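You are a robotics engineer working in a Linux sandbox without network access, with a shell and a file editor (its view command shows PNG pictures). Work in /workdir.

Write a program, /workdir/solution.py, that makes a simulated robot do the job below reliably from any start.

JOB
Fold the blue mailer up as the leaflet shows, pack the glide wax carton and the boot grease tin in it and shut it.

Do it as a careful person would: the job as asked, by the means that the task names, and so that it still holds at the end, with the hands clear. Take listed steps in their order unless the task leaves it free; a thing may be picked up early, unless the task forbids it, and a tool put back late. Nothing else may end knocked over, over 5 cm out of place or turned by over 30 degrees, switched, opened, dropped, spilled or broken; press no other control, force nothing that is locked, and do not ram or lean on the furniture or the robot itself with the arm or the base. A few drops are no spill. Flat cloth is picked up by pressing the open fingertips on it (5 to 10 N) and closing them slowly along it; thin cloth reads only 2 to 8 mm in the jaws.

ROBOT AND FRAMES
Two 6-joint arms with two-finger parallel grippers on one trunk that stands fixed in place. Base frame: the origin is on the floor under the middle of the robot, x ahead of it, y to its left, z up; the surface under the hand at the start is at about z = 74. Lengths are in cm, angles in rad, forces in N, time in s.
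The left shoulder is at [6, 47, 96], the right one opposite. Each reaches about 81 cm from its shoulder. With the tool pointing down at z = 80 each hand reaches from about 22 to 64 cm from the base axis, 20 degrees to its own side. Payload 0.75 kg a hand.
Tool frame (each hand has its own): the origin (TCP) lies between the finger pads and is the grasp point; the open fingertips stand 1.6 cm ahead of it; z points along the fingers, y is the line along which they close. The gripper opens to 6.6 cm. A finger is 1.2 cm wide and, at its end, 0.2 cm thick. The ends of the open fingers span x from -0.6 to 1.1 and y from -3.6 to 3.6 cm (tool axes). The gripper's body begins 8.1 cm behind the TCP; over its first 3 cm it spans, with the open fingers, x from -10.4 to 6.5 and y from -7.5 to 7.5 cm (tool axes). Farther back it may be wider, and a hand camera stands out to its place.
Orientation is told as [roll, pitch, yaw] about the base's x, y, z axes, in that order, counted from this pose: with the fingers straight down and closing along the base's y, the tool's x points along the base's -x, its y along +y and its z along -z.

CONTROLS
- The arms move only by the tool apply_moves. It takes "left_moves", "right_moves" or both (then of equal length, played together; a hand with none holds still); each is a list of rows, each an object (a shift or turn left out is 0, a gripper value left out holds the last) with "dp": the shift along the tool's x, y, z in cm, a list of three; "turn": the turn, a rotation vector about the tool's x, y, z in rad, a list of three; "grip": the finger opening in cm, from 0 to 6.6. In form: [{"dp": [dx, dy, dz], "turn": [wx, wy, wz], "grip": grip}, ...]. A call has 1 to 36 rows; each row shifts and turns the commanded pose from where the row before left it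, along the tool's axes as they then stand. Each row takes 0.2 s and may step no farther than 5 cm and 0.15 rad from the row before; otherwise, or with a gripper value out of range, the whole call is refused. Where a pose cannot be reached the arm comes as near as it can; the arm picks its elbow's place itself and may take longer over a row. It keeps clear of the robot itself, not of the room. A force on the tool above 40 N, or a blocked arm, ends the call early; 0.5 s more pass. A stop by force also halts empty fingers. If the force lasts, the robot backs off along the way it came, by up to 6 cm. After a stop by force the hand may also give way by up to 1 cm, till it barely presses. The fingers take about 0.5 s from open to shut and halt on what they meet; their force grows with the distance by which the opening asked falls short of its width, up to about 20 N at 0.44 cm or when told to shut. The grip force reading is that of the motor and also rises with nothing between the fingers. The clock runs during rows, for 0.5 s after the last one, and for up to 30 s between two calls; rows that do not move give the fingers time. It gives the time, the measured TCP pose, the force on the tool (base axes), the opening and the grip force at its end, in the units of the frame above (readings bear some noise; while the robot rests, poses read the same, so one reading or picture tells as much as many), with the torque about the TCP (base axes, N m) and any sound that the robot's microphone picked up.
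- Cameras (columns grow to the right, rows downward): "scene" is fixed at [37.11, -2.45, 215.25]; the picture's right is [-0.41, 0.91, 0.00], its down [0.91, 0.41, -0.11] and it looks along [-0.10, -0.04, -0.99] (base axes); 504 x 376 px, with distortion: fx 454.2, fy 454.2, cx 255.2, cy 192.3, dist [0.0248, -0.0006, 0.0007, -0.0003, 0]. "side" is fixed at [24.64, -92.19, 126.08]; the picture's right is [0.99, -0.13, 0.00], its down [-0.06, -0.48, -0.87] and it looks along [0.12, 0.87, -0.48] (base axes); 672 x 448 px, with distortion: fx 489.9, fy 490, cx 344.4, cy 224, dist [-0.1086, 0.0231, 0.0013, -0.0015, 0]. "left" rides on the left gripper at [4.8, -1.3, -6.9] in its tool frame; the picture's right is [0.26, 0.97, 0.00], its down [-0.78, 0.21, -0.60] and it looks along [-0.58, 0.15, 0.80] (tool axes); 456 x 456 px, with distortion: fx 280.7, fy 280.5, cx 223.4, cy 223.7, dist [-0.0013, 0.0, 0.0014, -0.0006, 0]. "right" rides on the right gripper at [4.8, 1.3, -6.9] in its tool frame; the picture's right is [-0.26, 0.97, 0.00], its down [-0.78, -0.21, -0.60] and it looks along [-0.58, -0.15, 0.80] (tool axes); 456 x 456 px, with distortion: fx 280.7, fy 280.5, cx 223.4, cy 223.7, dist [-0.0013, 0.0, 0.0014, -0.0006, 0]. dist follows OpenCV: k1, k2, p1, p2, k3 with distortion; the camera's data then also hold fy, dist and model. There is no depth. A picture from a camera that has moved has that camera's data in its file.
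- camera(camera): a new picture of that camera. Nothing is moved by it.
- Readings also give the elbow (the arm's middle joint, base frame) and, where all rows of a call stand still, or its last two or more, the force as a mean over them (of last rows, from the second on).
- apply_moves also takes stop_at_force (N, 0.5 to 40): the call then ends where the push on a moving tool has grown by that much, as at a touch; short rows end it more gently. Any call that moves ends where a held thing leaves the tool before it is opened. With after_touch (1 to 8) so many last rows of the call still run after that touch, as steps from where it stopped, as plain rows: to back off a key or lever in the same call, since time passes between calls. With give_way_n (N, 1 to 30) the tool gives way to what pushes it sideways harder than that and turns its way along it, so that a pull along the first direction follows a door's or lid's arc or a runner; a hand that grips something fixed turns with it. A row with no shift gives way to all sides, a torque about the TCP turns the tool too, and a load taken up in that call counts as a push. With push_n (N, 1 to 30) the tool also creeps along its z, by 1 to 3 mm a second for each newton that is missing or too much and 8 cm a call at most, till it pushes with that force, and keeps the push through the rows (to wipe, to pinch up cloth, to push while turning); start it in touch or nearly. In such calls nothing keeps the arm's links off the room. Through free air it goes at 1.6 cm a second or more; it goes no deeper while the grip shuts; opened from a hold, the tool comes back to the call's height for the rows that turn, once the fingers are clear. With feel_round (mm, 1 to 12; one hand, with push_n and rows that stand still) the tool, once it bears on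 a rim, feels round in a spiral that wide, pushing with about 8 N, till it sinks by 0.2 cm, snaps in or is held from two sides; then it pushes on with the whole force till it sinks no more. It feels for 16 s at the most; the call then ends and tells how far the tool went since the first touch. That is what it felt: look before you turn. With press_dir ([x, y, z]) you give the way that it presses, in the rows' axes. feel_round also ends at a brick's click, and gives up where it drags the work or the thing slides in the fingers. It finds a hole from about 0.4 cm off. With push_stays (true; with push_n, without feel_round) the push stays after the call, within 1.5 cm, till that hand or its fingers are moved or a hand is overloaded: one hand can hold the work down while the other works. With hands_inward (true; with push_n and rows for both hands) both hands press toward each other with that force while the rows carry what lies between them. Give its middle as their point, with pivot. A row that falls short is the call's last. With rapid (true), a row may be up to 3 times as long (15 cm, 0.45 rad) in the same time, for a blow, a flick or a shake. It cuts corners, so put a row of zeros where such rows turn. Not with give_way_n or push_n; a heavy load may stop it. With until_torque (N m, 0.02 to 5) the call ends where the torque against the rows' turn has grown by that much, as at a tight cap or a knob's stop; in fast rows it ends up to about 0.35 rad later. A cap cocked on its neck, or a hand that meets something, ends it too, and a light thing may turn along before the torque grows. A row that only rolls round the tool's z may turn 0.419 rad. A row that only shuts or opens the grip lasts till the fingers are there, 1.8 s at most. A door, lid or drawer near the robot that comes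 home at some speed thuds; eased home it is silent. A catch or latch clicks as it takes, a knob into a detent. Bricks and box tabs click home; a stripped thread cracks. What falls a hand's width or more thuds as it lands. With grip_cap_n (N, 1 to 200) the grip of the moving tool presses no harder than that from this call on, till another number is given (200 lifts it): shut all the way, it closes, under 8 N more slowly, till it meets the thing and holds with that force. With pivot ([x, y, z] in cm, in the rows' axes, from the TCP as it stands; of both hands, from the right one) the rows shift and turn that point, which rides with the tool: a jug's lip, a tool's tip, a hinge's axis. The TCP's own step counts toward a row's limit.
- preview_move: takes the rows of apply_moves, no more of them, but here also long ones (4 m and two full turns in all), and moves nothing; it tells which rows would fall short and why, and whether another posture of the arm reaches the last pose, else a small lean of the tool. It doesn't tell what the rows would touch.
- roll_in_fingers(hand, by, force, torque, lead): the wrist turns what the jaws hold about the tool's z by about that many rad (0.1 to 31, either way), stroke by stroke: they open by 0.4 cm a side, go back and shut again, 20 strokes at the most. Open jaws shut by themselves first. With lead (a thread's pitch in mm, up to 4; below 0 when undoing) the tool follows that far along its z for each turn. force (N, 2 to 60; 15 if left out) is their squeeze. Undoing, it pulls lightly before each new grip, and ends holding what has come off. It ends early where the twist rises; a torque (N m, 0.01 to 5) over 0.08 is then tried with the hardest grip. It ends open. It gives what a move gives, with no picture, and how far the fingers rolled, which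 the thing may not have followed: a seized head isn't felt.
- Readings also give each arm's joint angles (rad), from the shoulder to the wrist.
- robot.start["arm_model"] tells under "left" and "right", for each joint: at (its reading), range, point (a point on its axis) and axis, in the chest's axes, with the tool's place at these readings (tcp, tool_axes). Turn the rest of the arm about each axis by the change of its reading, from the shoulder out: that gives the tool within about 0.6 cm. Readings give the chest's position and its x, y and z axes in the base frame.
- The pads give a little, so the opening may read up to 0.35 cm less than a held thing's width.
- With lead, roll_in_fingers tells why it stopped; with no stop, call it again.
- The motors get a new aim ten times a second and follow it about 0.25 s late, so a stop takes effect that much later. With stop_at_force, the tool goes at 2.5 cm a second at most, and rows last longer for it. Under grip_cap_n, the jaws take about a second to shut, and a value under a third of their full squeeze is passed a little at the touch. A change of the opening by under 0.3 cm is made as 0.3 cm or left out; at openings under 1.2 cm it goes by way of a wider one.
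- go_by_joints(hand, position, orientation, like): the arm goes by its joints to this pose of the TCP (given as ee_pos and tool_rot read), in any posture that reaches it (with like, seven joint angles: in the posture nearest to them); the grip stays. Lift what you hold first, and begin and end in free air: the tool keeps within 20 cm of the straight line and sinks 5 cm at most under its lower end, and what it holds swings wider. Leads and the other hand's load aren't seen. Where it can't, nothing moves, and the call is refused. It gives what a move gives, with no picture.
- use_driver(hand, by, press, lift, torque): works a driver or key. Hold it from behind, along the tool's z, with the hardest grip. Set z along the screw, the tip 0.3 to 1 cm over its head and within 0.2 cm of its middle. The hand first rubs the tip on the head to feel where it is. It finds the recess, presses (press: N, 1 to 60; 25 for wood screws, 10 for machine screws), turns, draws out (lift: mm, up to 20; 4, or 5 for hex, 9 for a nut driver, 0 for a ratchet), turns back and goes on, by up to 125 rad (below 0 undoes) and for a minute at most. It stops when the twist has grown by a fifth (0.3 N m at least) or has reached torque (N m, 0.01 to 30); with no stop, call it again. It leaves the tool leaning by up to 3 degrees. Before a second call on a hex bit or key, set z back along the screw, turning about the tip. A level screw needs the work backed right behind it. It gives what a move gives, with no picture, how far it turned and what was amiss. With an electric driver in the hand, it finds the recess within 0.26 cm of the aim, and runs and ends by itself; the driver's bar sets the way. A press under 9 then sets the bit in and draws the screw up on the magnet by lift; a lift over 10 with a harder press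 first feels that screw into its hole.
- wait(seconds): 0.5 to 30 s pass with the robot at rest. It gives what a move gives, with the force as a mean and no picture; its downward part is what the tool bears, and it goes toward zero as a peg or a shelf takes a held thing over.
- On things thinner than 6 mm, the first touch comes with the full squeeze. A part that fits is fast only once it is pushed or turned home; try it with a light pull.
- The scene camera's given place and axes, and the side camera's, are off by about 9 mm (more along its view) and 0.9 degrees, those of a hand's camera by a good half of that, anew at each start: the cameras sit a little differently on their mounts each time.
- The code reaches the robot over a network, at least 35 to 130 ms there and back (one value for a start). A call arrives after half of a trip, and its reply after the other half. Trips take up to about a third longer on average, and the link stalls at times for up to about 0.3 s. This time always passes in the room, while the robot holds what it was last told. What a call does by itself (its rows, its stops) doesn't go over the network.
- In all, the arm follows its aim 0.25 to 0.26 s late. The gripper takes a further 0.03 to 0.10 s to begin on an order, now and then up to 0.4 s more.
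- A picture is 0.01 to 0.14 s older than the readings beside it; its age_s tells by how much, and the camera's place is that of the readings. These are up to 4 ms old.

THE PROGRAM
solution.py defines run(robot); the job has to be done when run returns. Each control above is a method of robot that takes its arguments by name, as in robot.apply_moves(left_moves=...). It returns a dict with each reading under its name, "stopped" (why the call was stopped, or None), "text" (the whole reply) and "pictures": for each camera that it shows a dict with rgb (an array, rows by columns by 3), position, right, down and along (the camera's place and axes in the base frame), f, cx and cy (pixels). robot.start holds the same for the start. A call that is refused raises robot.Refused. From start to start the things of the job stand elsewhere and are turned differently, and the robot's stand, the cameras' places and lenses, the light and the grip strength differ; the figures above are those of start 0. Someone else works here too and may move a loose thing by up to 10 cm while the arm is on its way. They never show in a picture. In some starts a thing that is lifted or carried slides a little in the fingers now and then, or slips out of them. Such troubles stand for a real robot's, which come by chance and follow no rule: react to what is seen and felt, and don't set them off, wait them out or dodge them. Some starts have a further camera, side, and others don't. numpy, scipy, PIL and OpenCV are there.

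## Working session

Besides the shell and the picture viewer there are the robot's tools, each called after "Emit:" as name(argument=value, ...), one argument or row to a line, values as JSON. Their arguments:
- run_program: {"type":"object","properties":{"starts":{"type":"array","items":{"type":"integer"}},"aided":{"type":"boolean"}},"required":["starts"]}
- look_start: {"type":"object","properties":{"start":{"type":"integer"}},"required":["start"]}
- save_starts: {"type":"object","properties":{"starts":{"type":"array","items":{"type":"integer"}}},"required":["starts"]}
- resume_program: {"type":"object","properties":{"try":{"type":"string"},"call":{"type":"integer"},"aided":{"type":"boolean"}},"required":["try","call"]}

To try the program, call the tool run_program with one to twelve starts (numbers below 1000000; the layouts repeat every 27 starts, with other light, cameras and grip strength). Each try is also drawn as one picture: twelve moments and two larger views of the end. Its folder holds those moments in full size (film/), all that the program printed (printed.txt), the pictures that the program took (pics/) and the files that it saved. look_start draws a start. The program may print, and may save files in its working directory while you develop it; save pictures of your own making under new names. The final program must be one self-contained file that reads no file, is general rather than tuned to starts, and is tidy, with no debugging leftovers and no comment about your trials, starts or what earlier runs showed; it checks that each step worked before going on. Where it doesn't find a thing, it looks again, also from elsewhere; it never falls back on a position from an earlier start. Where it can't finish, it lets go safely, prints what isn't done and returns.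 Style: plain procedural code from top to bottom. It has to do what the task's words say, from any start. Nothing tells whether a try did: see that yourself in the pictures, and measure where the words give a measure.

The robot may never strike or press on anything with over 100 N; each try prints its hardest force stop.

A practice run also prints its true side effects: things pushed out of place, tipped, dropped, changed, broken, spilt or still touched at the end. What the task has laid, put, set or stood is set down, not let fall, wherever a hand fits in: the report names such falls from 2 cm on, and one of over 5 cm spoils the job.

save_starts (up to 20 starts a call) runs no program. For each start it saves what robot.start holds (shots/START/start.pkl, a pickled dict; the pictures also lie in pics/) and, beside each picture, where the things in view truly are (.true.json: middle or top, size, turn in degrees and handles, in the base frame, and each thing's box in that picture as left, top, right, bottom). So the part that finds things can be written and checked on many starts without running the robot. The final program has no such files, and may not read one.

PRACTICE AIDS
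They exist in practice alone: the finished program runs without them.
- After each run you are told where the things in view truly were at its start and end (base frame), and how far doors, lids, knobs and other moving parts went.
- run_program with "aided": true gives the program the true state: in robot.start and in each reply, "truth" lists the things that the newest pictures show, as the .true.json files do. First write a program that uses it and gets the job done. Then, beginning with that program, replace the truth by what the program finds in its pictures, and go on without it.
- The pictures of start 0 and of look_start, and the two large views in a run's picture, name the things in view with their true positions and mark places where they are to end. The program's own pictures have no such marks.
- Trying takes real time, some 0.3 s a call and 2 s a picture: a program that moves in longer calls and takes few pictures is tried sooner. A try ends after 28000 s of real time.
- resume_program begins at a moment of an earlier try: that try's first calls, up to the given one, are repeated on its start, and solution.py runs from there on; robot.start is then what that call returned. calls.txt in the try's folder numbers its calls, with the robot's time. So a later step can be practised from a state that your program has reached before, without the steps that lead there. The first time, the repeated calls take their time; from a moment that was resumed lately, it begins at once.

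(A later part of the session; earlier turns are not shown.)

```bash
cd /workdir && cat src/a_base.py src/b_cal.py src/c_box.py
```

```text
import re

import numpy as np
import cv2
from scipy.ndimage import map_coordinates
from scipy.spatial.transform import Rotation

# ---------------------------------------------------------------- geometry

HANDS = ('left', 'right')
SIDE = {'left': 1, 'right': -1}
OTHER = {'left': 'right', 'right': 'left'}
JOINTS = [0, 1, 3, 4, 5, 6]
DOWN = np.diag([-1.0, 1.0, -1.0])
EX, EY, EZ = np.eye(3)
TABLE = 74.0
OPEN = 6.6

S = {}      # the robot, its last reading and all that has been found out
ARM = {}    # for each hand: its model, its calibration and its command


class Trouble(Exception):
    """A step of the job could not be done."""


def unit(v):
    v = np.asarray(v, float)
    return v / np.linalg.norm(v)


def turn(v):
    """The rotation matrix of a rotation vector."""
    return cv2.Rodrigues(np.asarray(v, float))[0]


def turn_of(R):
    return Rotation.from_matrix(R).as_rotvec()


def about(axis, degrees):
    return turn(np.asarray(axis, float) * np.radians(degrees))


def from_rpy(rpy):
    return Rotation.from_euler('xyz', rpy).as_matrix() @ DOWN


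def aim(z, y):
    """Tool axes with the fingers along z, closing as nearly along y as may be."""
    z = unit(z)
    y = unit(np.asarray(y, float) - z * np.dot(y, z))
    return np.stack([np.cross(y, z), y, z], 1)


# ---------------------------------------------------------------- the arms

# Calibration: joint offsets, the foot's shift and turn, the camera's shift and
# turn on its mount, and joint errors that vary over a turn. These are their spreads.
CAL_SPREAD = np.r_[[0.05] * 6, [0.3] * 3, [0.008] * 3, [0.5] * 3, [0.008] * 3, [0.008] * 12]


def set_up(robot):
    S.update(robot=robot, now=robot.start)
    for h in HANDS:
        m = robot.start['arm_model'][h]
        chest = np.array([0, 0, round(robot.start['chest position'][2])])
        u, _, vt = np.linalg.svd(np.array(m['tool_axes']).T)
        p, R = read_pose(h)
        pic = robot.start['pictures'][h]
        u2, _, vt2 = np.linalg.svd(R.T @ np.array([pic['right'], pic['down'], pic['along']]).T)
        ARM[h] = dict(at=np.array(m['at'])[JOINTS], point=np.array(m['point'])[JOINTS] + chest,
                      axis=np.array([unit(m['axis'][j]) for j in JOINTS]), range=np.array(m['range'])[JOINTS],
                      tcp=np.array(m['tcp']) + chest, axes=u @ vt,
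                      cam_at=R.T @ (np.array(pic['position']) - p), cam_axes=u2 @ vt2,
                      cal=np.zeros(len(CAL_SPREAD)), grip=OPEN,
                      sag=np.array([0, 16, 9, 0, -1, 0]) / 1000, rub=np.array([2, 13, 9, 5, 3, 4]) / 1000)
        take_over(h)


def read_pose(h):
    return np.array(S['now'][h + '_ee_pos'], float), from_rpy(S['now'][h + '_tool_rot'])


def joints(h):
    return np.array(S['now'][h + '_joint angles'], float)[JOINTS]


def take_over(h):
    """Begin anew from where the arm stands: its command is its measured pose."""
    ARM[h].update(sent=read_pose(h), goal=joints(h), way=np.zeros(6), lead=np.zeros(6), trim=np.zeros(6))


def chain(h, q):
    """Tool place, tool axes, and each joint's point and axis, by the robot's own model."""
    a = ARM[h]
    R, t, points, axes = np.eye(3), np.zeros(3), [], []
    for j in range(6):
        points.append(R @ a['point'][j] + t)
        axes.append(R @ a['axis'][j])
        R = R @ turn(a['axis'][j] * (q[j] - a['at'][j]))
        t = points[-1] - R @ a['point'][j]
    return R @ a['tcp'] + t, R @ a['axes'], np.array(points), np.array(axes)


def true_chain(h, q, cal=None):
    """The same with the calibration applied."""
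    k = ARM[h]['cal'] if cal is None else cal
    p, R, points, axes = chain(h, q + k[:6] + k[18:24] * np.sin(q) + k[24:30] * np.cos(q))
    B, foot = turn(k[9:12]), ARM[h]['point'][0]
    return B @ (p - foot) + foot + k[6:9], B @ R, (points - foot) @ B.T + foot + k[6:9], axes @ B.T


def pose(h):
    """Where the tool truly is."""
    return true_chain(h, joints(h))[:2]


def goal_pose(h):
    """Where the tool was last sent."""
    return true_chain(h, ARM[h]['goal'])[:2]


def solve_arm(h, p, R, q):
    """Joint angles near q that put the tool at p, R, and by how many cm they miss."""
    low, high = (ARM[h]['range'] + [0.06, -0.06]).T
    for _ in range(60):
        at, A, points, axes = true_chain(h, q)
        miss = np.r_[p - at, 20 * turn_of(R @ A.T)]
        if np.abs(miss).max() < 0.004:
            break
        J = np.vstack([np.cross(axes, at - points).T, 20 * axes.T])
        step = np.linalg.solve(J.T @ J + 0.3 * np.eye(6), J.T @ miss)
        q = np.clip(q + step * min(1, 0.3 / np.abs(step).max()), low, high)
    return q, np.abs(miss).max()


def joint_path(h, stops, step):
    """Joint angles and openings, row by row, along straight lines through (place, axes, opening) stops."""
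    q, grip = ARM[h]['goal'], ARM[h]['grip']
    p0, R0 = goal_pose(h)
    path = []
    for p1, R1, grip1 in stops:
        w = turn_of(R1 @ R0.T)
        n = max(1, int(np.ceil(max(np.linalg.norm(p1 - p0) / step, np.linalg.norm(w) / min(0.1, 0.04 + 0.03 * step)))))
        grip = grip if grip1 is None else grip1
        for i in range(1, n + 1):
            q, miss = solve_arm(h, p0 + (p1 - p0) * i / n, turn(w * i / n) @ R0, q)
            if miss > 1.0:
                raise Trouble('the %s hand cannot reach %s' % (h, np.round(p1, 1)) + str(np.round(q, 2)))
            path.append((q, grip))
        p0, R0 = p1, R1
    return path


def rows_for(h, path):
    """Rows that lead the soft joints along a path, making up for their sag and friction."""
    a, rows = ARM[h], []
    for q, grip in path:
        a['way'] = np.clip(a['way'] + (q - a['goal']) / 0.002, -1, 1)
        a['goal'], a['grip'] = q, grip
        a['lead'] = a['way'] * a['rub'] - a['sag'] + a['trim']
        p1, R1 = chain(h, q + a['lead'])[:2]
        p0, R0 = a['sent']
        w = turn_of(R0.T @ R1)
        n = max(1, int(np.ceil(max(np.linalg.norm(p1 - p0) / 4.9, np.linalg.norm(w) / 0.148))))
        for i in range(n):
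            R = R0 @ turn(w * i / n)
            rows.append({'dp': (R.T @ (p1 - p0) / n).tolist(), 'turn': (w / n).tolist(), 'grip': float(grip)})
        a['sent'] = p1, R1
    return rows


def play(paths, rest=0, **options):
    """Run joint paths of one or both hands. False if the call was stopped by more than card sliding off a finger."""
    rows = {h: rows_for(h, path) for h, path in paths.items()}
    n = max(len(r) for r in rows.values()) + rest
    for r in rows.values():
        r += [{'dp': [0, 0, 0]}] * (n - len(r))
    for i in range(0, n, 36):
        S['now'] = S['robot'].apply_moves(**{h + '_moves': r[i:i + 36] for h, r in rows.items()}, **options)
        S['clicks'] = S.get('clicks', 0) + S['now']['text'].count('click')
        why = S['now']['stopped'] or ''
        if why or 'out of reach' in S['now']['text']:
            whole = {h: paths.get(h, [(ARM[h]['goal'], ARM[h]['grip'])]) for h in HANDS}
            for h in HANDS:
                take_over(h)
            if 'left the tool' not in why:
                return False
            done = i + int(re.search(r'row (\d+)', why + ' row 36').group(1))
            return play({h: path[min(done, len(path) - 1):] for h, path in whole.items()}, rest, **options)
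    return True


def move(h, p, R=None, grip=None, step=2.5, **options):
    return play({h: joint_path(h, [(np.asarray(p, float), goal_pose(h)[1] if R is None else R, grip)], step)}, **options)


def resync(h):
    """Give the arm its command as a whole pose, so that it is known exactly."""
    a = ARM[h]
    a.update(way=np.zeros(6), trim=np.zeros(6), lead=-a['sag'])
    p, R = a['sent'] = chain(h, a['goal'] + a['lead'])[:2]
    S['now'] = S['robot'].go_by_joints(hand=h, position=p.tolist(), like=S['now'][h + '_joint angles'],
                                       orientation=Rotation.from_matrix(R @ DOWN).as_euler('xyz').tolist())


def settle(h, within=0.12, tries=4):
    """In free air: nudge the command until the tool stands at its goal."""
    a = ARM[h]
    for _ in range(tries):
        if np.linalg.norm(pose(h)[0] - goal_pose(h)[0]) < within:
            break
        short = a['goal'] - joints(h)
        for j in np.where(np.abs(short) * [55, 55, 35, 15, 20, 5] > within * 0.6)[0]:
            if short[j] * a['way'][j] > 0.5 * abs(short[j]):
                a['trim'][j] += short[j] * 0.8
            else:
                a['way'][j] = np.sign(short[j])
                a['trim'][j] = 0
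        play({h: [(a['goal'], a['grip'])]})
    return np.linalg.norm(pose(h)[0] - goal_pose(h)[0])
# ---------------------------------------------------------------- cameras

def view_of(pic, place, axes):
    """A camera: its picture, lens, place and axes (right, down, along as columns)."""
    return dict(rgb=pic['rgb'].astype(np.float32), f=np.array([pic['f'], pic.get('fy', pic['f'])]),
                centre=np.array([pic['cx'], pic['cy']]), dist=np.array(pic.get('dist', np.zeros(5)), float),
                at=np.array(place, float), axes=np.array(axes, float))


def hand_camera(h, q, cal=None):
    k = ARM[h]['cal'] if cal is None else cal
    p, R = true_chain(h, q, k)[:2]
    return p + R @ (ARM[h]['cam_at'] + k[12:15]), R @ turn(k[15:18]) @ ARM[h]['cam_axes']


def look(name):
    pic = S['robot'].camera(camera=name)['pictures'][name]
    if name in HANDS:
        view = view_of(pic, *hand_camera(name, joints(name)))
    else:
        view = view_of(pic, pic['position'], np.array([pic['right'], pic['down'], pic['along']]).T)
        view = shifted(view, S.get(name, np.zeros(6)))
    view.update(name=name, q={h: joints(h) for h in HANDS}, grip={h: S['now'][h + '_opening'] for h in HANDS})
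    return view


def shifted(view, x):
    return dict(view, at=view['at'] + x[:3], axes=turn(x[3:6]) @ view['axes'])


def project(view, points):
    c = (np.asarray(points, float) - view['at']) @ view['axes']
    z = np.maximum(c[..., 2], 1e-3)
    x, y = np.clip(c[..., 0] / z, -1.6, 1.6), np.clip(c[..., 1] / z, -1.6, 1.6)
    k1, k2, p1, p2, _ = view['dist']
    r2 = x * x + y * y
    d = 1 + k1 * r2 + k2 * r2 * r2
    return np.stack([x * d + 2 * p1 * x * y + p2 * (r2 + 2 * x * x),
                     y * d + p1 * (r2 + 2 * y * y) + 2 * p2 * x * y], -1) * view['f'] + view['centre']


def sample(image, uv, outside=np.nan):
    return map_coordinates(image, [uv[..., 1], uv[..., 0]], order=1, cval=outside)


def normals(view, points, along, outward):
    """Pixels of edge points and the unit vectors that point out of the edge there."""
    uv = project(view, points)
    t = project(view, points + 0.02 * along) - uv
    n = np.stack([t[:, 1], -t[:, 0]], 1) / (np.linalg.norm(t, axis=1)[:, None] + 1e-9)
    return uv, n * np.sign(((project(view, points + 0.02 * outward) - uv) * n).sum(1))[:, None]


def robust_step(residual, x, spread, scale, weight=0.25):
    """One Gauss-Newton step with a prior of zero; gives the new x and the data's information matrix."""
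    r = residual(x)
    J = np.stack([(residual(x + e) - r) / 1e-4 for e in np.eye(len(x)) * 1e-4], 1)
    w = weight / (scale ** 2 + r ** 2)
    info = J.T @ (J * w[:, None])
    return x - np.linalg.solve(info + np.diag(spread ** -2.0), J.T @ (w * r) + x / spread ** 2), info


HALF = [(-11.95, 1.0), (-11.95, 9.0), (-11.65, 9.0), (-11.65, 11.9), (-10.3, 14.2), (-6.4, 14.2), (-5.7, 14.2), (-5.7, 15.63), (-5.4, 15.63), (-5.15, 22.45), (5.15, 22.45), (5.4, 15.63), (5.7, 15.63), (5.7, 14.2), (6.4, 14.2), (10.3, 14.2), (11.65, 11.9), (11.65, 9.0), (11.94, 9.0), (12.1, 8.2), (12.6, 9.8), (13.8, 11.2), (15.3, 12.4), (17.0, 13.55), (20.4, 13.55), (22.2, 8.2), (22.9, 8.2), (22.9, 7.7), (26.5, 7.7), (27.9, 7.1), (28.5, 5.7)]


def flat_outline():
    corners = np.array(HALF + [(u, -v) for u, v in HALF[::-1]])
    points, along = [], []
    for a, b in zip(corners[:-1], corners[1:]):
        length = np.linalg.norm(b - a)
        for s in np.arange(0.3, length - 0.25, 0.35) if length > 0.9 else []:
            points.append([*(a + (b - a) * s / length), 0.3])
            along.append([*((b - a) / length), 0])
    return np.array(points), np.array(along)


def fit_flat(view, place, widths=(40, 40, 30, 20, 12, 8, 5, 3, 3)):
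    """How the camera must be shifted and turned to see the flat blank at place; with its information."""
    points, along = flat_outline()
    Rz = turn([0, 0, place[2]])
    points, along = points @ Rz.T + [place[0], place[1], TABLE], along @ Rz.T
    blue = view['rgb'][..., 2] - view['rgb'][..., 0]
    share = blue / (view['rgb'].sum(-1) + 40)
    x = np.zeros(6)
    for width in widths:
        uv, n = normals(shifted(view, x), points, along, np.cross(EZ, along))
        steps = np.arange(-width - 4, width + 4.1, 0.5)
        line = uv[:, None] + n[:, None] * steps[None, :, None]
        B, G = sample(share, line), sample(blue, line)
        fall = np.where((B[:, :-16] > 0.12) & (np.minimum(B[:, 16:], B[:, 12:-4]) < -0.02), G[:, 7:-9] - G[:, 9:-7], -1)
        fall = np.nan_to_num(fall, nan=-1)
        k, good = fall.argmax(1), fall.max(1) > 5
        if good.sum() < 30:
            return x, np.zeros((6, 6)), 9.0, 0
        near = np.take_along_axis(G, k[:, None] + np.arange(1, 15), 1)[good]
        found = steps[k[good] + 1] + 0.5 * (np.clip(near / near[:, :1], 0, 1).sum(1) - 0.5)
        target = uv[good] + n[good] * found[:, None]

        def residual(x):
            return ((project(shifted(view, x), points[good]) - target) * n[good]).sum(1)
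        for _ in range(3):
            x, info = robust_step(residual, x, np.r_[[1.0] * 3, [0.08] * 3], max(0.5, width / 6))
    return x, info, np.median(np.abs(residual(x))), int((np.abs(residual(x)) < 1).sum())


def finger_edges():
    """Points, directions and outward directions of the open fingers' edges, in tool axes."""
    out = []
    for s in (1, -1):
        for d in np.linspace(0.2, 3.2, 12):
            out.append([[-0.19 - 0.196 * d, s * 3.3, 1.64 - d], [-0.196, 0, -1], [-1, 0, 0]])
            out.append([[0.85 + 0.222 * d, s * (3.26 + 0.37 * d), 1.64 - d], [0.222, s * 0.37, -1], [1, s * 0.3, 0]])
        for x in np.linspace(-0.03, 0.69, 8):
            out.append([[x, s * 3.3, 1.64], [1, 0, 0], [0, 0, 1]])
    return np.array(out, float).transpose(1, 0, 2)


def fit_mount(h, views):
    """The hand camera's shift and turn on its mount, from where it sees its own open fingers."""
    light = np.percentile([v['rgb'].sum(-1) for v in views], 70, axis=0).astype(np.float32)
    view = dict(views[0], at=ARM[h]['cam_at'], axes=ARM[h]['cam_axes'])
    points, along, outward = finger_edges()
    grid = np.array(np.meshgrid(*[np.arange(-1.5, 1.51, 0.1)] * 3)).reshape(3, -1).T
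    soft = cv2.GaussianBlur(np.log(light + 30), (0, 0), 2)
    inner = sample(soft, project(view, (points - 0.2 * outward)[::2] - grid[:, None]), 5)
    outer = sample(soft, project(view, (points + 0.2 * outward)[::2] - grid[:, None]), 5)
    x = np.r_[grid[(outer - inner).mean(1).argmax()], 0, 0, 0]
    for width in (8, 5, 3, 2):
        uv, n = normals(shifted(view, x), points, along, outward)
        steps = np.arange(-width - 1, width + 1.1, 0.25)
        G = sample(light, uv[:, None] + n[:, None] * steps[None, :, None], 0)
        target = uv + n * steps[cv2.GaussianBlur(G[:, 8:] - G[:, :-8], (9, 1), 1.5).argmax(1) + 4][:, None]
        for _ in range(3):
            x, info = robust_step(lambda x: ((project(shifted(view, x), points) - target) * n).sum(1),
                                  x, CAL_SPREAD[12:18], max(0.4, width / 5))
    return x, info


def whitener(info, floor):
    """A matrix that scales a 6-vector's error to unit size, given its information and a least spread."""
    cov = np.linalg.inv(info + np.diag([0.1] * 3 + [10.0] * 3)) + np.diag(np.square(floor))
    return np.linalg.cholesky(np.linalg.inv(cov)).T


def calibrate(sights, mounts, place):
    """Fit both arms and the blank's place to the camera poses seen against the blank."""
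    n = len(CAL_SPREAD)
    spread = np.r_[CAL_SPREAD, CAL_SPREAD, 2, 2, 0.1]

    def residual(x):
        out = []
        for h, q, at, axes, scale in sights:
            p, R = hand_camera(h, q, x[HANDS.index(h) * n:][:n])
            Rz = turn([0, 0, place[2] + x[-1]])
            origin = np.array([place[0] + x[-3], place[1] + x[-2], TABLE])
            out.append(scale @ np.r_[Rz.T @ (p - origin) - at, turn_of(Rz.T @ R @ axes.T)])
        for h, (mount, scale) in mounts.items():
            out.append(scale @ (x[HANDS.index(h) * n:][12:18] - mount))
        return np.concatenate(out)
    x = np.r_[ARM['left']['cal'], ARM['right']['cal'], 0, 0, 0]
    for scale in (30, 10, 4, 3):
        x, _ = robust_step(residual, x, spread, scale, scale ** 2)
    ARM['left']['cal'], ARM['right']['cal'] = x[:n], x[n:2 * n]
    return np.array(place) + x[-3:], np.sqrt(np.mean(residual(x) ** 2))


def sight_of(h, view, place, **options):
    """The hand camera's pose in the blank's frame, or None if the blank was not seen well."""
    x, info, error, count = fit_flat(view, place, **options)
    if error > 0.6 or count < 70:
        return None
    seen, Rz = shifted(view, x), turn([0, 0, place[2]])
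    B = np.kron(np.eye(2), Rz)
    return (h, view['q'][h], Rz.T @ (seen['at'] - [place[0], place[1], TABLE]), Rz.T @ seen['axes'],
            whitener(B.T @ info @ B, [0.05] * 3 + [0.002] * 3))


# ---------------------------------------------------------------- the mailer

# The blank's own axes: u toward the lid, v to the left, z up, from the middle of its bottom.
CARD = 0.3


def panel_table():
    """Each panel's parent, a point on its crease, the way it points when flat, and its flat outline."""
    def both(half):
        return half + [(u, -v) for u, v in half[::-1]]
    table = {'base': (None, (0, 0), (1, 0), both([(-5.65, 9.33), (5.65, 9.33)])),
             'front': ('base', (-5.65, 0), (-1, 0), both([(-11.95, 9), (-5.65, 9)])),
             'back': ('base', (5.65, 0), (1, 0), both([(5.65, 9), (11.94, 9)])),
             'lid': ('back', (11.94, 0), (1, 0), both([(11.94, 8.2), (22.9, 8.2)])),
             'flap': ('lid', (22.9, 0), (1, 0), both([(22.9, 7.7), (26.5, 7.7), (27.9, 7.1), (28.5, 5.7)]))}
    ear = [(6.0, 9), (6.0, 14.2), (10.3, 14.2), (11.65, 11.9), (11.65, 9)]
    wing = [(12.1, 8.2), (12.6, 9.8), (13.8, 11.2), (15.3, 12.4), (17, 13.55), (20.4, 13.55), (22.2, 8.2)]
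    for h, s in SIDE.items():
        for name, parent, outline in [('front ear', 'front', [(-u, v) for u, v in ear[::-1]]),
                                      ('back ear', 'back', ear), ('wing', 'lid', wing),
                                      ('outer', 'base', [(-5.7, 9.33), (-5.7, 15.63), (5.7, 15.63), (5.7, 9.33)]),
                                      ('top', h + ' outer', [(-5.7, 15.63), (-5.7, 16.3), (5.7, 16.3), (5.7, 15.63)]),
                                      ('inner', h + ' top', [(-5.4, 16.3), (-5.15, 22.45), (5.15, 22.45), (5.4, 16.3)])]:
            table[h + ' ' + name] = (parent, (0, s * outline[0][1]), (0, s), [(u, s * v) for u, v in outline][::s])
    return table


PANELS = panel_table()


def panel_poses(angles):
    """For each panel the turn and shift that take its flat place to its folded one."""
    A, c = about(EY, angles.get('rock', 0)), np.array([5.65, 0, CARD / 2])
    poses = {'base': (A, c - A @ c + EZ * angles.get('lift', 0))}
    for name, (parent, point, way, _) in list(PANELS.items())[1:]:
        R, t = poses[parent]
        A, c = about([way[1], -way[0], 0], angles.get(name, 0)), np.array([*point, CARD / 2])
        poses[name] = R @ A, R @ (c - A @ c) + t
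    return poses


def on_panel(name, u, v, z, angles):
    """Where a point of the flat blank comes to lie."""
    R, t = panel_poses(angles)[name]
    return R @ [u, v, z] + t
```

```bash
cd /workdir && cat src/e_moves.py src/f_steps.py
```

```text
# ---------------------------------------------------------------- moves about the mailer

TIP = np.array([0.33, 0, 1.64])


def blank_axes():
    return turn([0, 0, S['place'][2]])


def to_world(point):
    return np.array([*S['place'][:2], TABLE]) + blank_axes() @ np.asarray(point, float)


def to_blank(point):
    return blank_axes().T @ (point - to_world([0, 0, 0]))


def spot(name, u, v, z, **changed):
    """Where a point of a panel lies, with the creases as last seen but for those named."""
    return on_panel(name, u, v, z, dict(S['angles'], **changed))


def stance(h, point, lean=0, tilt=0, roll=0, grip=0, finger=0, deep=0, swing=0):
    """The tool's place, axes and opening that put a fingertip at a point of the blank's frame.

    The hand leans to its own side, tilts toward the front wall and is swung toward the lid. At roll 0
    the fingers close along v; finger is then 1 for the outer tip, -1 for the inner one, 0 for the
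    point between them. deep lets the tip reach that far beyond the point.
    """
    s = SIDE[h]
    R = blank_axes() @ about(EZ, -s * swing) @ about(EY, -tilt) @ about(EX, -s * lean) @ DOWN @ about(EZ, s * roll)
    return to_world(point) - R @ (TIP + [0, s * finger * grip / 2, -deep]), R, grip


def backed(stop, by):
    """A stop drawn back along the fingers."""
    return stop[0] - by * stop[1][:, 2], stop[1], stop[2]


def moved(stop, by):
    return stop[0] + blank_axes() @ np.asarray(by, float), stop[1], stop[2]


def here(h):
    return (*goal_pose(h), ARM[h]['grip'])


def fingertip(h, finger=0):
    """Where a fingertip is, in the blank's frame."""
    p, R = pose(h)
    return to_blank(p + R @ (TIP + [0, SIDE[h] * finger * S['now'][h + '_opening'] / 2, 0]))


def go(h, *stops, step=2.5, **options):
    return play({h: joint_path(h, stops, step)}, **options)


def shift(h, by, **options):
    """Move the tool by a vector of the blank's frame."""
    return go(h, moved(here(h), by), **options)


def set_grip(h, grip, cap=200):
    play({h: [(ARM[h]['goal'], grip)]}, rest=2 if cap == 200 else 8, grip_cap_n=cap)
    return S['now'][h + '_opening']


def pause(seconds):
    S['now'] = S['robot'].wait(seconds=seconds)


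def sweep(first, last, step=10):
    return np.linspace(first, last, 2 + int(abs(last - first) / step))


def travel(h, stop):
    """Go to a stop by the joints' shortest way; both ends lie in free air."""
    q0 = ARM[h]['goal']
    q1 = posture(h, stop[0], stop[1])
    n = 1 + int(np.max(np.abs(q1 - q0) / [0.06, 0.06, 0.07, 0.1, 0.1, 0.11]))
    return play({h: [(q0 + (q1 - q0) * i / n, stop[2]) for i in range(1, n + 1)]})


def posture(h, p, R):
    """Joint angles for a pose, with the wrist as little twisted as may be."""
    s, best = SIDE[h], None
    for twist in (0, 1.2, -1.2):
        for roll in (-2, 0, 2):
            q, miss = solve_arm(h, p, R, np.array([0.7, 0.4, 1.6, twist, 1.0, roll]))
            cost = 100 * miss + abs(q[3]) + 0.1 * abs(q[5]) + 3 * (q[4] < 0)
            if best is None or cost < best[0]:
                best = cost, q, miss
    if best[2] > 0.5:
        raise Trouble('the %s hand cannot reach %s' % (h, np.round(p, 1)))
    return best[1]


def stand_by(h, roll=0, grip=OPEN):
    travel(h, (np.array([33, SIDE[h] * 33, TABLE + 20]), DOWN @ about(EZ, SIDE[h] * roll), grip))


def come(h, stop, back=7, step=1.2):
    """Go to a stop from behind, along the fingers."""
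    near = backed(stop, back)
    travel(h, moved(near, [0, SIDE[h] * 2, max(0, TABLE + 13 - near[0][2])]))
    go(h, near)
    return go(h, stop, step=step)


def leave(h, back=7):
    """Take the pressure off a hand and draw it back along its fingers, and up."""
    ARM[h]['trim'][:] = 0
    go(h, (*pose(h), ARM[h]['grip']), step=0.6)
    near = backed(here(h), back)
    go(h, near, moved(near, [0, SIDE[h] * 2, max(0, TABLE + 13 - near[0][2])]), step=2)


def height(h):
    """How high the lowest corner of the fingertips is over the table."""
    p, R = pose(h)
    half = S['now'][h + '_opening'] / 2 + 0.2
    return min((p + R @ [x, y, 1.64])[2] for x in (-0.3, 1.1) for y in (-half, half)) - TABLE


def touch_down(h):
    """Lower the hand from just above the table until it stops."""
    for _ in range(8):
        before = height(h)
        by = np.clip(before - 0.45, 0.25, 0.8)
        shift(h, [0, 0, -by], step=0.25)
        if before - height(h) < 0.4 * by and before < 0.8:
            return
    raise Trouble('the %s hand does not find the table' % h)


def pressed(h, stop, force):
    """A stop moved so that the soft arm presses down there with about this many N and does not skid."""
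    outward = unit((stop[0] - ARM[h]['point'][0]) * [1, 1, 0])
    return stop[0] - (EZ + 0.85 * outward) * force / 10, stop[1], stop[2]


def hold(h, u, d, force=18, lean=40, grip=5):
    """Pin the blank to the table with the sides of both fingertips, d cm to the hand's own side."""
    come(h, stance(h, [u, SIDE[h] * d, 1.5], lean, roll=90, grip=grip))
    touch_down(h)
    go(h, pressed(h, here(h), force - 6), step=0.5)


def swing_force(h, force):
    """Make the arm push inward about its first joint, the softest, with about this many N."""
    lever = np.linalg.norm((pose(h)[0] - ARM[h]['point'][0])[:2]) / 100
    ARM[h]['trim'][0] = force * lever / 82


def lift_edge(h, edge, inward, length, angle, force, **how):
    """Push an open fingertip against a flat panel's edge and drag the edge up by friction."""
    inward = np.array(inward, float)
    come(h, stance(h, edge - 0.6 * inward + EZ, grip=OPEN, **how), back=4)
    touch_down(h)
    swing_force(h, force)
    play({h: [(ARM[h]['goal'], OPEN)]})
    shift(h, [0, 0, pose(h)[0][2] - goal_pose(h)[0][2] - 0.05], step=0.04); sh('ease', h, SIDE[h] * how['finger'])
    ARM[h]['goal'][0] = joints(h)[0]
    go(h, *[moved(here(h), length * (inward * (1 - np.cos(a)) + EZ * np.sin(a))) for a in np.radians(sweep(4, angle, 4))], step=0.15); sh('up', h, SIDE[h] * how['finger'])
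    pause(3)
    swing_force(h, 0)
    shift(h, -2.5 * inward)
# ---------------------------------------------------------------- walls and ears

def start_back_ear(h):
    s, name = SIDE[h], h + ' back ear'
    for force in (12, 14, 10, 16, 12):
        lift_edge(h, np.array([8.6, s * 14.2, 0]), [0, -s, 0], 5.2, 34, force, lean=5, finger=1)
        measure(); sh('lifted', h)
        if S['angles'][name] > 5:
            return
    raise Trouble('the ear does not lift')


def bend_back_ear(h, top, seconds):
    s, name, wall = SIDE[h], h + ' back ear', S['angles']['back']

    def at(a, w=3.8):
        return stance(h, spot(name, 8.5, s * (9 + w), 0, **{name: a}), np.interp(a, [50, 90], [48, 30]), wall / 4, grip=3, finger=1)
    first = max(S['angles'][name] - 14, 7 if wall < 20 else -14)
    come(h, at(first, 6.6), back=4)
    go(h, at(first), step=0.6); sh('under', h, s)
    go(h, *[at(a) for a in sweep(first, top)], step=0.6); sh('top', h, s)
    pause(seconds)
    go(h, *[at(a) for a in sweep(top, 60)], step=1)
    leave(h, 3)


def on_back_ear(h, wall, grip=0, lead=-25, lift=0):
    """The hand on the upright back ear, as a handle for the back wall."""
    name = h + ' back ear'
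    point = spot(name, 9.2, SIDE[h] * 12.4, CARD / 2, back=wall, rock=0, lift=lift, **{name: 90})
    return stance(h, point, 0, wall + lead, 0, grip, deep=2)


def take_back_ear(h):
    come(h, on_back_ear(h, S['angles']['back'], 4.5, 0))
    settle(h)
    return set_grip(h, 0)


def carried(stop_at, place):
    """Stops, from part 0 to 1 of a movement, in which the blank also slides to a new place."""
    first, stops = S['place'], []
    for part in np.linspace(0, 1, 9)[1:]:
        S['place'] = first + part * (np.array(place) - first)
        stops.append(stop_at(part))
    return stops


def slide_to(h, place):
    """Slide the blank over the table by what the hand holds."""
    p, R = goal_pose(h)
    p, R = to_blank(p), blank_axes().T @ R
    return go(h, *carried(lambda part: (to_world(p), blank_axes() @ R, 0), place), step=1)


def regrip_back_ear(h, lead):
    set_grip(h, 2); measure()
    go(h, on_back_ear(h, S['angles']['back'], 2, lead), step=1)
    settle(h)
    return set_grip(h, 0)


def raise_back_wall(h):
    regrip_back_ear(h, -25)
    go(h, *[pressed(h, on_back_ear(h, b), b / 10) for b in sweep(5, 66)], step=0.5); mm('wall', h)
    pause(3)
    go(h, *[pressed(h, on_back_ear(h, b), (b - 34) / 6) for b in sweep(60, 34)], step=0.7); mm('down', h); assume(B=28)
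    slide_to(h, [32, 0, 0])


def rock_blank(h):
    regrip_back_ear(h, -5)
    wall = S['angles']['back']
    go(h, *[on_back_ear(h, b, lead=-5) for b in sweep(wall, 12)], step=0.7)
    go(h, *carried(lambda part: on_back_ear(h, 12 - 22 * part, lead=-5, lift=4 * part), [28.5, 0, 0]), step=0.7); mm('rocked', h)
    S['angles'].update(rock=wall + 10, lift=4)


def on_front_wall(h, wall, grip=0, lag=0, roll=90, **changed):
    """The hand on the front wall, its fingers square to it but for a lag."""
    point = spot('front', -11.2, SIDE[h] * 6, CARD / 2, front=wall, **changed)
    return stance(h, point, 12 if roll > 0 else 20, 90 - wall - dict(S['angles'], **changed).get('rock', 0) - lag, roll, grip, deep=1.64 if roll > 0 else 3)


def raise_front_wall(h):
    o, rocked = OTHER[h], S['angles']['rock']
    come(h, on_front_wall(h, 0, 5, 55 - rocked), back=6)
    settle(h)
    log('pinch', set_grip(h, 0)); mm('pinched', h)
    set_grip(o, 3)
    leave(o)
    stand_by(o)
    S['angles'].update(rock=0, lift=0)

    def lowered(part):
        stop = on_front_wall(h, 55 - rocked + (35 + rocked) * part, rock=rocked * (1 - part), lift=max(0, 4 - 12 * part))
        return pressed(h, stop, 5 * part ** 2)
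    go(h, *carried(lowered, [29, 0, 0]), step=0.6); mm('down', h); assume(F=110, B=5)
    go(h, *[pressed(h, on_front_wall(h, a), 6) for a in sweep(95, 135)], step=0.5); mm('over', h)
    go(h, pressed(h, on_front_wall(h, 145), 6), step=0.5); mm('over', h); snap()
    pause(5)
    go(h, *[pressed(h, on_front_wall(h, a), (a - 80) / 11) for a in sweep(140, 80)], step=0.7); mm('back', h); assume(F=80, B=20)
    slide_to(h, [34, 0, 0]); mm('slid', h)
    go(h, pressed(h, on_front_wall(h, 82), 5), step=0.5); assume(F=82)


def fix_front_wall(h):
    come(h, on_front_wall(h, S['angles']['front'], 3, roll=-90), back=5)
    settle(h)
    log('pinch', set_grip(h, 0))
    go(h, pressed(h, on_front_wall(h, 83, roll=-90), 7), step=0.5)


def let_go(h, grip=2.5, back=6):
    go(h, (*pose(h), 0), step=0.5)
    set_grip(h, grip)
    leave(h, back)


def fold_front_ear(h, roll):
    name = h + ' front ear'

    def at(a, off=1.3):
        return stance(h, spot(name, -8.8, SIDE[h] * 12.5, CARD / 2 - off, **{name: a}), 22, 0, roll)
    first = S['angles'][name]
    come(h, at(first, 2.6), back=5)
    go(h, *[at(a) for a in sweep(first, 155)], step=0.7); sh('ear', h)
    pause(12)
    go(h, *[at(a) for a in sweep(150, 80)], step=1)
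    leave(h, 5)


def on_ear_end(h, wall, lead, grip=0):
    """The hand on the far end of the folded back ear."""
    name = h + ' back ear'
    point = spot(name, 6.7, SIDE[h] * 12.9, CARD / 2, back=wall, **{name: 90})
    return stance(h, point, 0, wall + lead, 180, grip)


def stand_back_wall(h):
    for _ in range(3):
        wall = S['angles']['back']
        lead, top = -18 - wall, min(88, wall + 49)
        if ARM[h]['grip'] == 2:
            go(h, on_ear_end(h, wall, lead, 2), step=1)
        else:
            come(h, on_ear_end(h, wall, lead, 4), back=5)
        settle(h)
        log('pinch', set_grip(h, 0))
        go(h, *[pressed(h, on_ear_end(h, b, lead), 2 + b / 20) for b in sweep(wall, top)], step=0.5); mm('wall', h)
        if top == 88:
            return lead
        pause(2)
        go(h, *[on_ear_end(h, b, lead) for b in sweep(top, 0.6 * top - 5)], step=0.7)
        set_grip(h, 2); assume(B=0.6 * (top - 13)); measure()


def rolled(h, stop, angle):
    """A stop of the holding hand, with the mailer rolled up about the bottom's edge on that hand's side."""
    A, edge = about(blank_axes()[:, 0], -SIDE[h] * angle), to_world([0, SIDE[h] * 9.4, 0])
    return edge + A @ (stop[0] - edge), A @ stop[1], stop[2]


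def start_side(h, u, tilt):
    s, o, name = SIDE[h], OTHER[h], h + ' outer'

    def at(a, grip=0):
        point = spot(h + ' inner', u, s * 19.9, 0 if grip else CARD / 2, **{name: a})
        R = about(blank_axes()[:, 0], -s * min(55, 90 - a)) @ stance(h, point, 0, tilt)[1]
        return to_world(point + [0, 0, 0.8 * (a < 1)]) - R @ (TIP + [0, s * grip / 2, 0]), R, grip
    firm = here(o)
    level = (*pose(o), 0)
    go(o, level, rolled(o, level, 7), step=0.3); sh('rolled', o); snap()
    come(h, at(0, 5.5), back=6); sh('under', h, s)
    go(o, level, firm, step=0.3)
    go(h, *[at(a, 5.5) for a in sweep(5, 30)], step=0.7)
    go(h, *[at(33, grip) for grip in (4.5, 3.5, 2.5, 1.5, 0)], step=0.5)
    log('pinch', set_grip(h, 0)); sh('pinched', h)
    go(h, *[at(a) for a in sweep(40, 88)], step=0.6); sh('up', h); snap()
    pause(3)
    go(h, *[at(a) for a in sweep(85, 48)], step=0.8); assume(**{h[0] + 'ow': 46})
    let_go(h, 2.5, 5)


def roll_side(h, u=-0.8, tilt=9):
    s, name = SIDE[h], h + ' outer'

    def on_edge(a, off=0.0):
        point = spot(h + ' inner', u, s * 22.45, -off, **{name: a, h + ' top': 0, h + ' inner': 0})
        return (*stance(h, point, np.interp(a, [45, 85], [14, 25]), tilt, 180, 6.5 + 2 * 1.0, 1, 2.2)[:2], 6.5)

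    def face(a, r):
        """Where the inner fingertip lies on the inner wall, as (d, z), once that has turned by a."""
        top, a = np.radians(min(a, 90)), np.radians(a)
        return (np.array([9.33, 6.45]) + 0.67 * np.array([-np.sin(top), np.cos(top)])
                + r * np.array([-np.sin(a), np.cos(a)]) + 0.2 * np.array([np.cos(a), np.sin(a)]))

    def on_face(a):
        d, z = face(a, np.interp(a, [20, 90], [4.3, 4.9]))
        return stance(h, [u, s * d, z], 25, tilt, 180, 6.5, 1)

    def astride(a):
        span = face(a, np.interp(a, [120, 180], [4.9, 5.1])) - [9.5, 1.35]
        return stance(h, [u, s * 9.5, 1.35], np.degrees(np.arctan2(span[1], -span[0])), tilt, 180, np.linalg.norm(span), -1)
    first = S['angles'][name] - 12
    stand_by(h, 180)
    come(h, moved(on_edge(first), [0, s * 1.0, 0]), back=6)
    go(h, *[on_edge(a) for a in sweep(first, 85)], step=0.6); sh('upright', h, s); assume(**{h[0] + 'ow': 90})
    go(h, *[on_face(a) for a in sweep(10, 85)], step=0.5); sh('face', h, s); assume(**{h[0] + 'wt': 85})
    go(h, *[on_face(a) for a in sweep(90, 115)], step=0.5); sh('face', h, s); assume(**{h[0] + 'iw': 25})
    go(h, *[astride(a) for a in sweep(122, 152, 3)], step=0.4); sh('close', h, -s); assume(**{h[0] + 'iw': 60})
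    pause(10)
    go(h, *[astride(a) for a in sweep(155, 177, 3)], step=0.3); sh('in', h, -s); assume(**{h[0] + 'iw': 95})
    set_grip(h, 0); sh('squeezed', h, -s)
    press_tabs_home(h)


def press_tabs_home(h):
    S['clicks'] = 0
    set_grip(h, 0, 14)
    level = (*pose(h), 0)
    for force in range(14, 45, 5):
        go(h, pressed(h, level, force), step=0.3); sh('press%d' % force, h)
        if S['clicks'] >= 2 or fingertip(h)[2] < 0.5:
            break
    go(h, pressed(h, (*pose(h), 0), 8), step=0.4)
    set_grip(h, 0); sh('firm', h)
```

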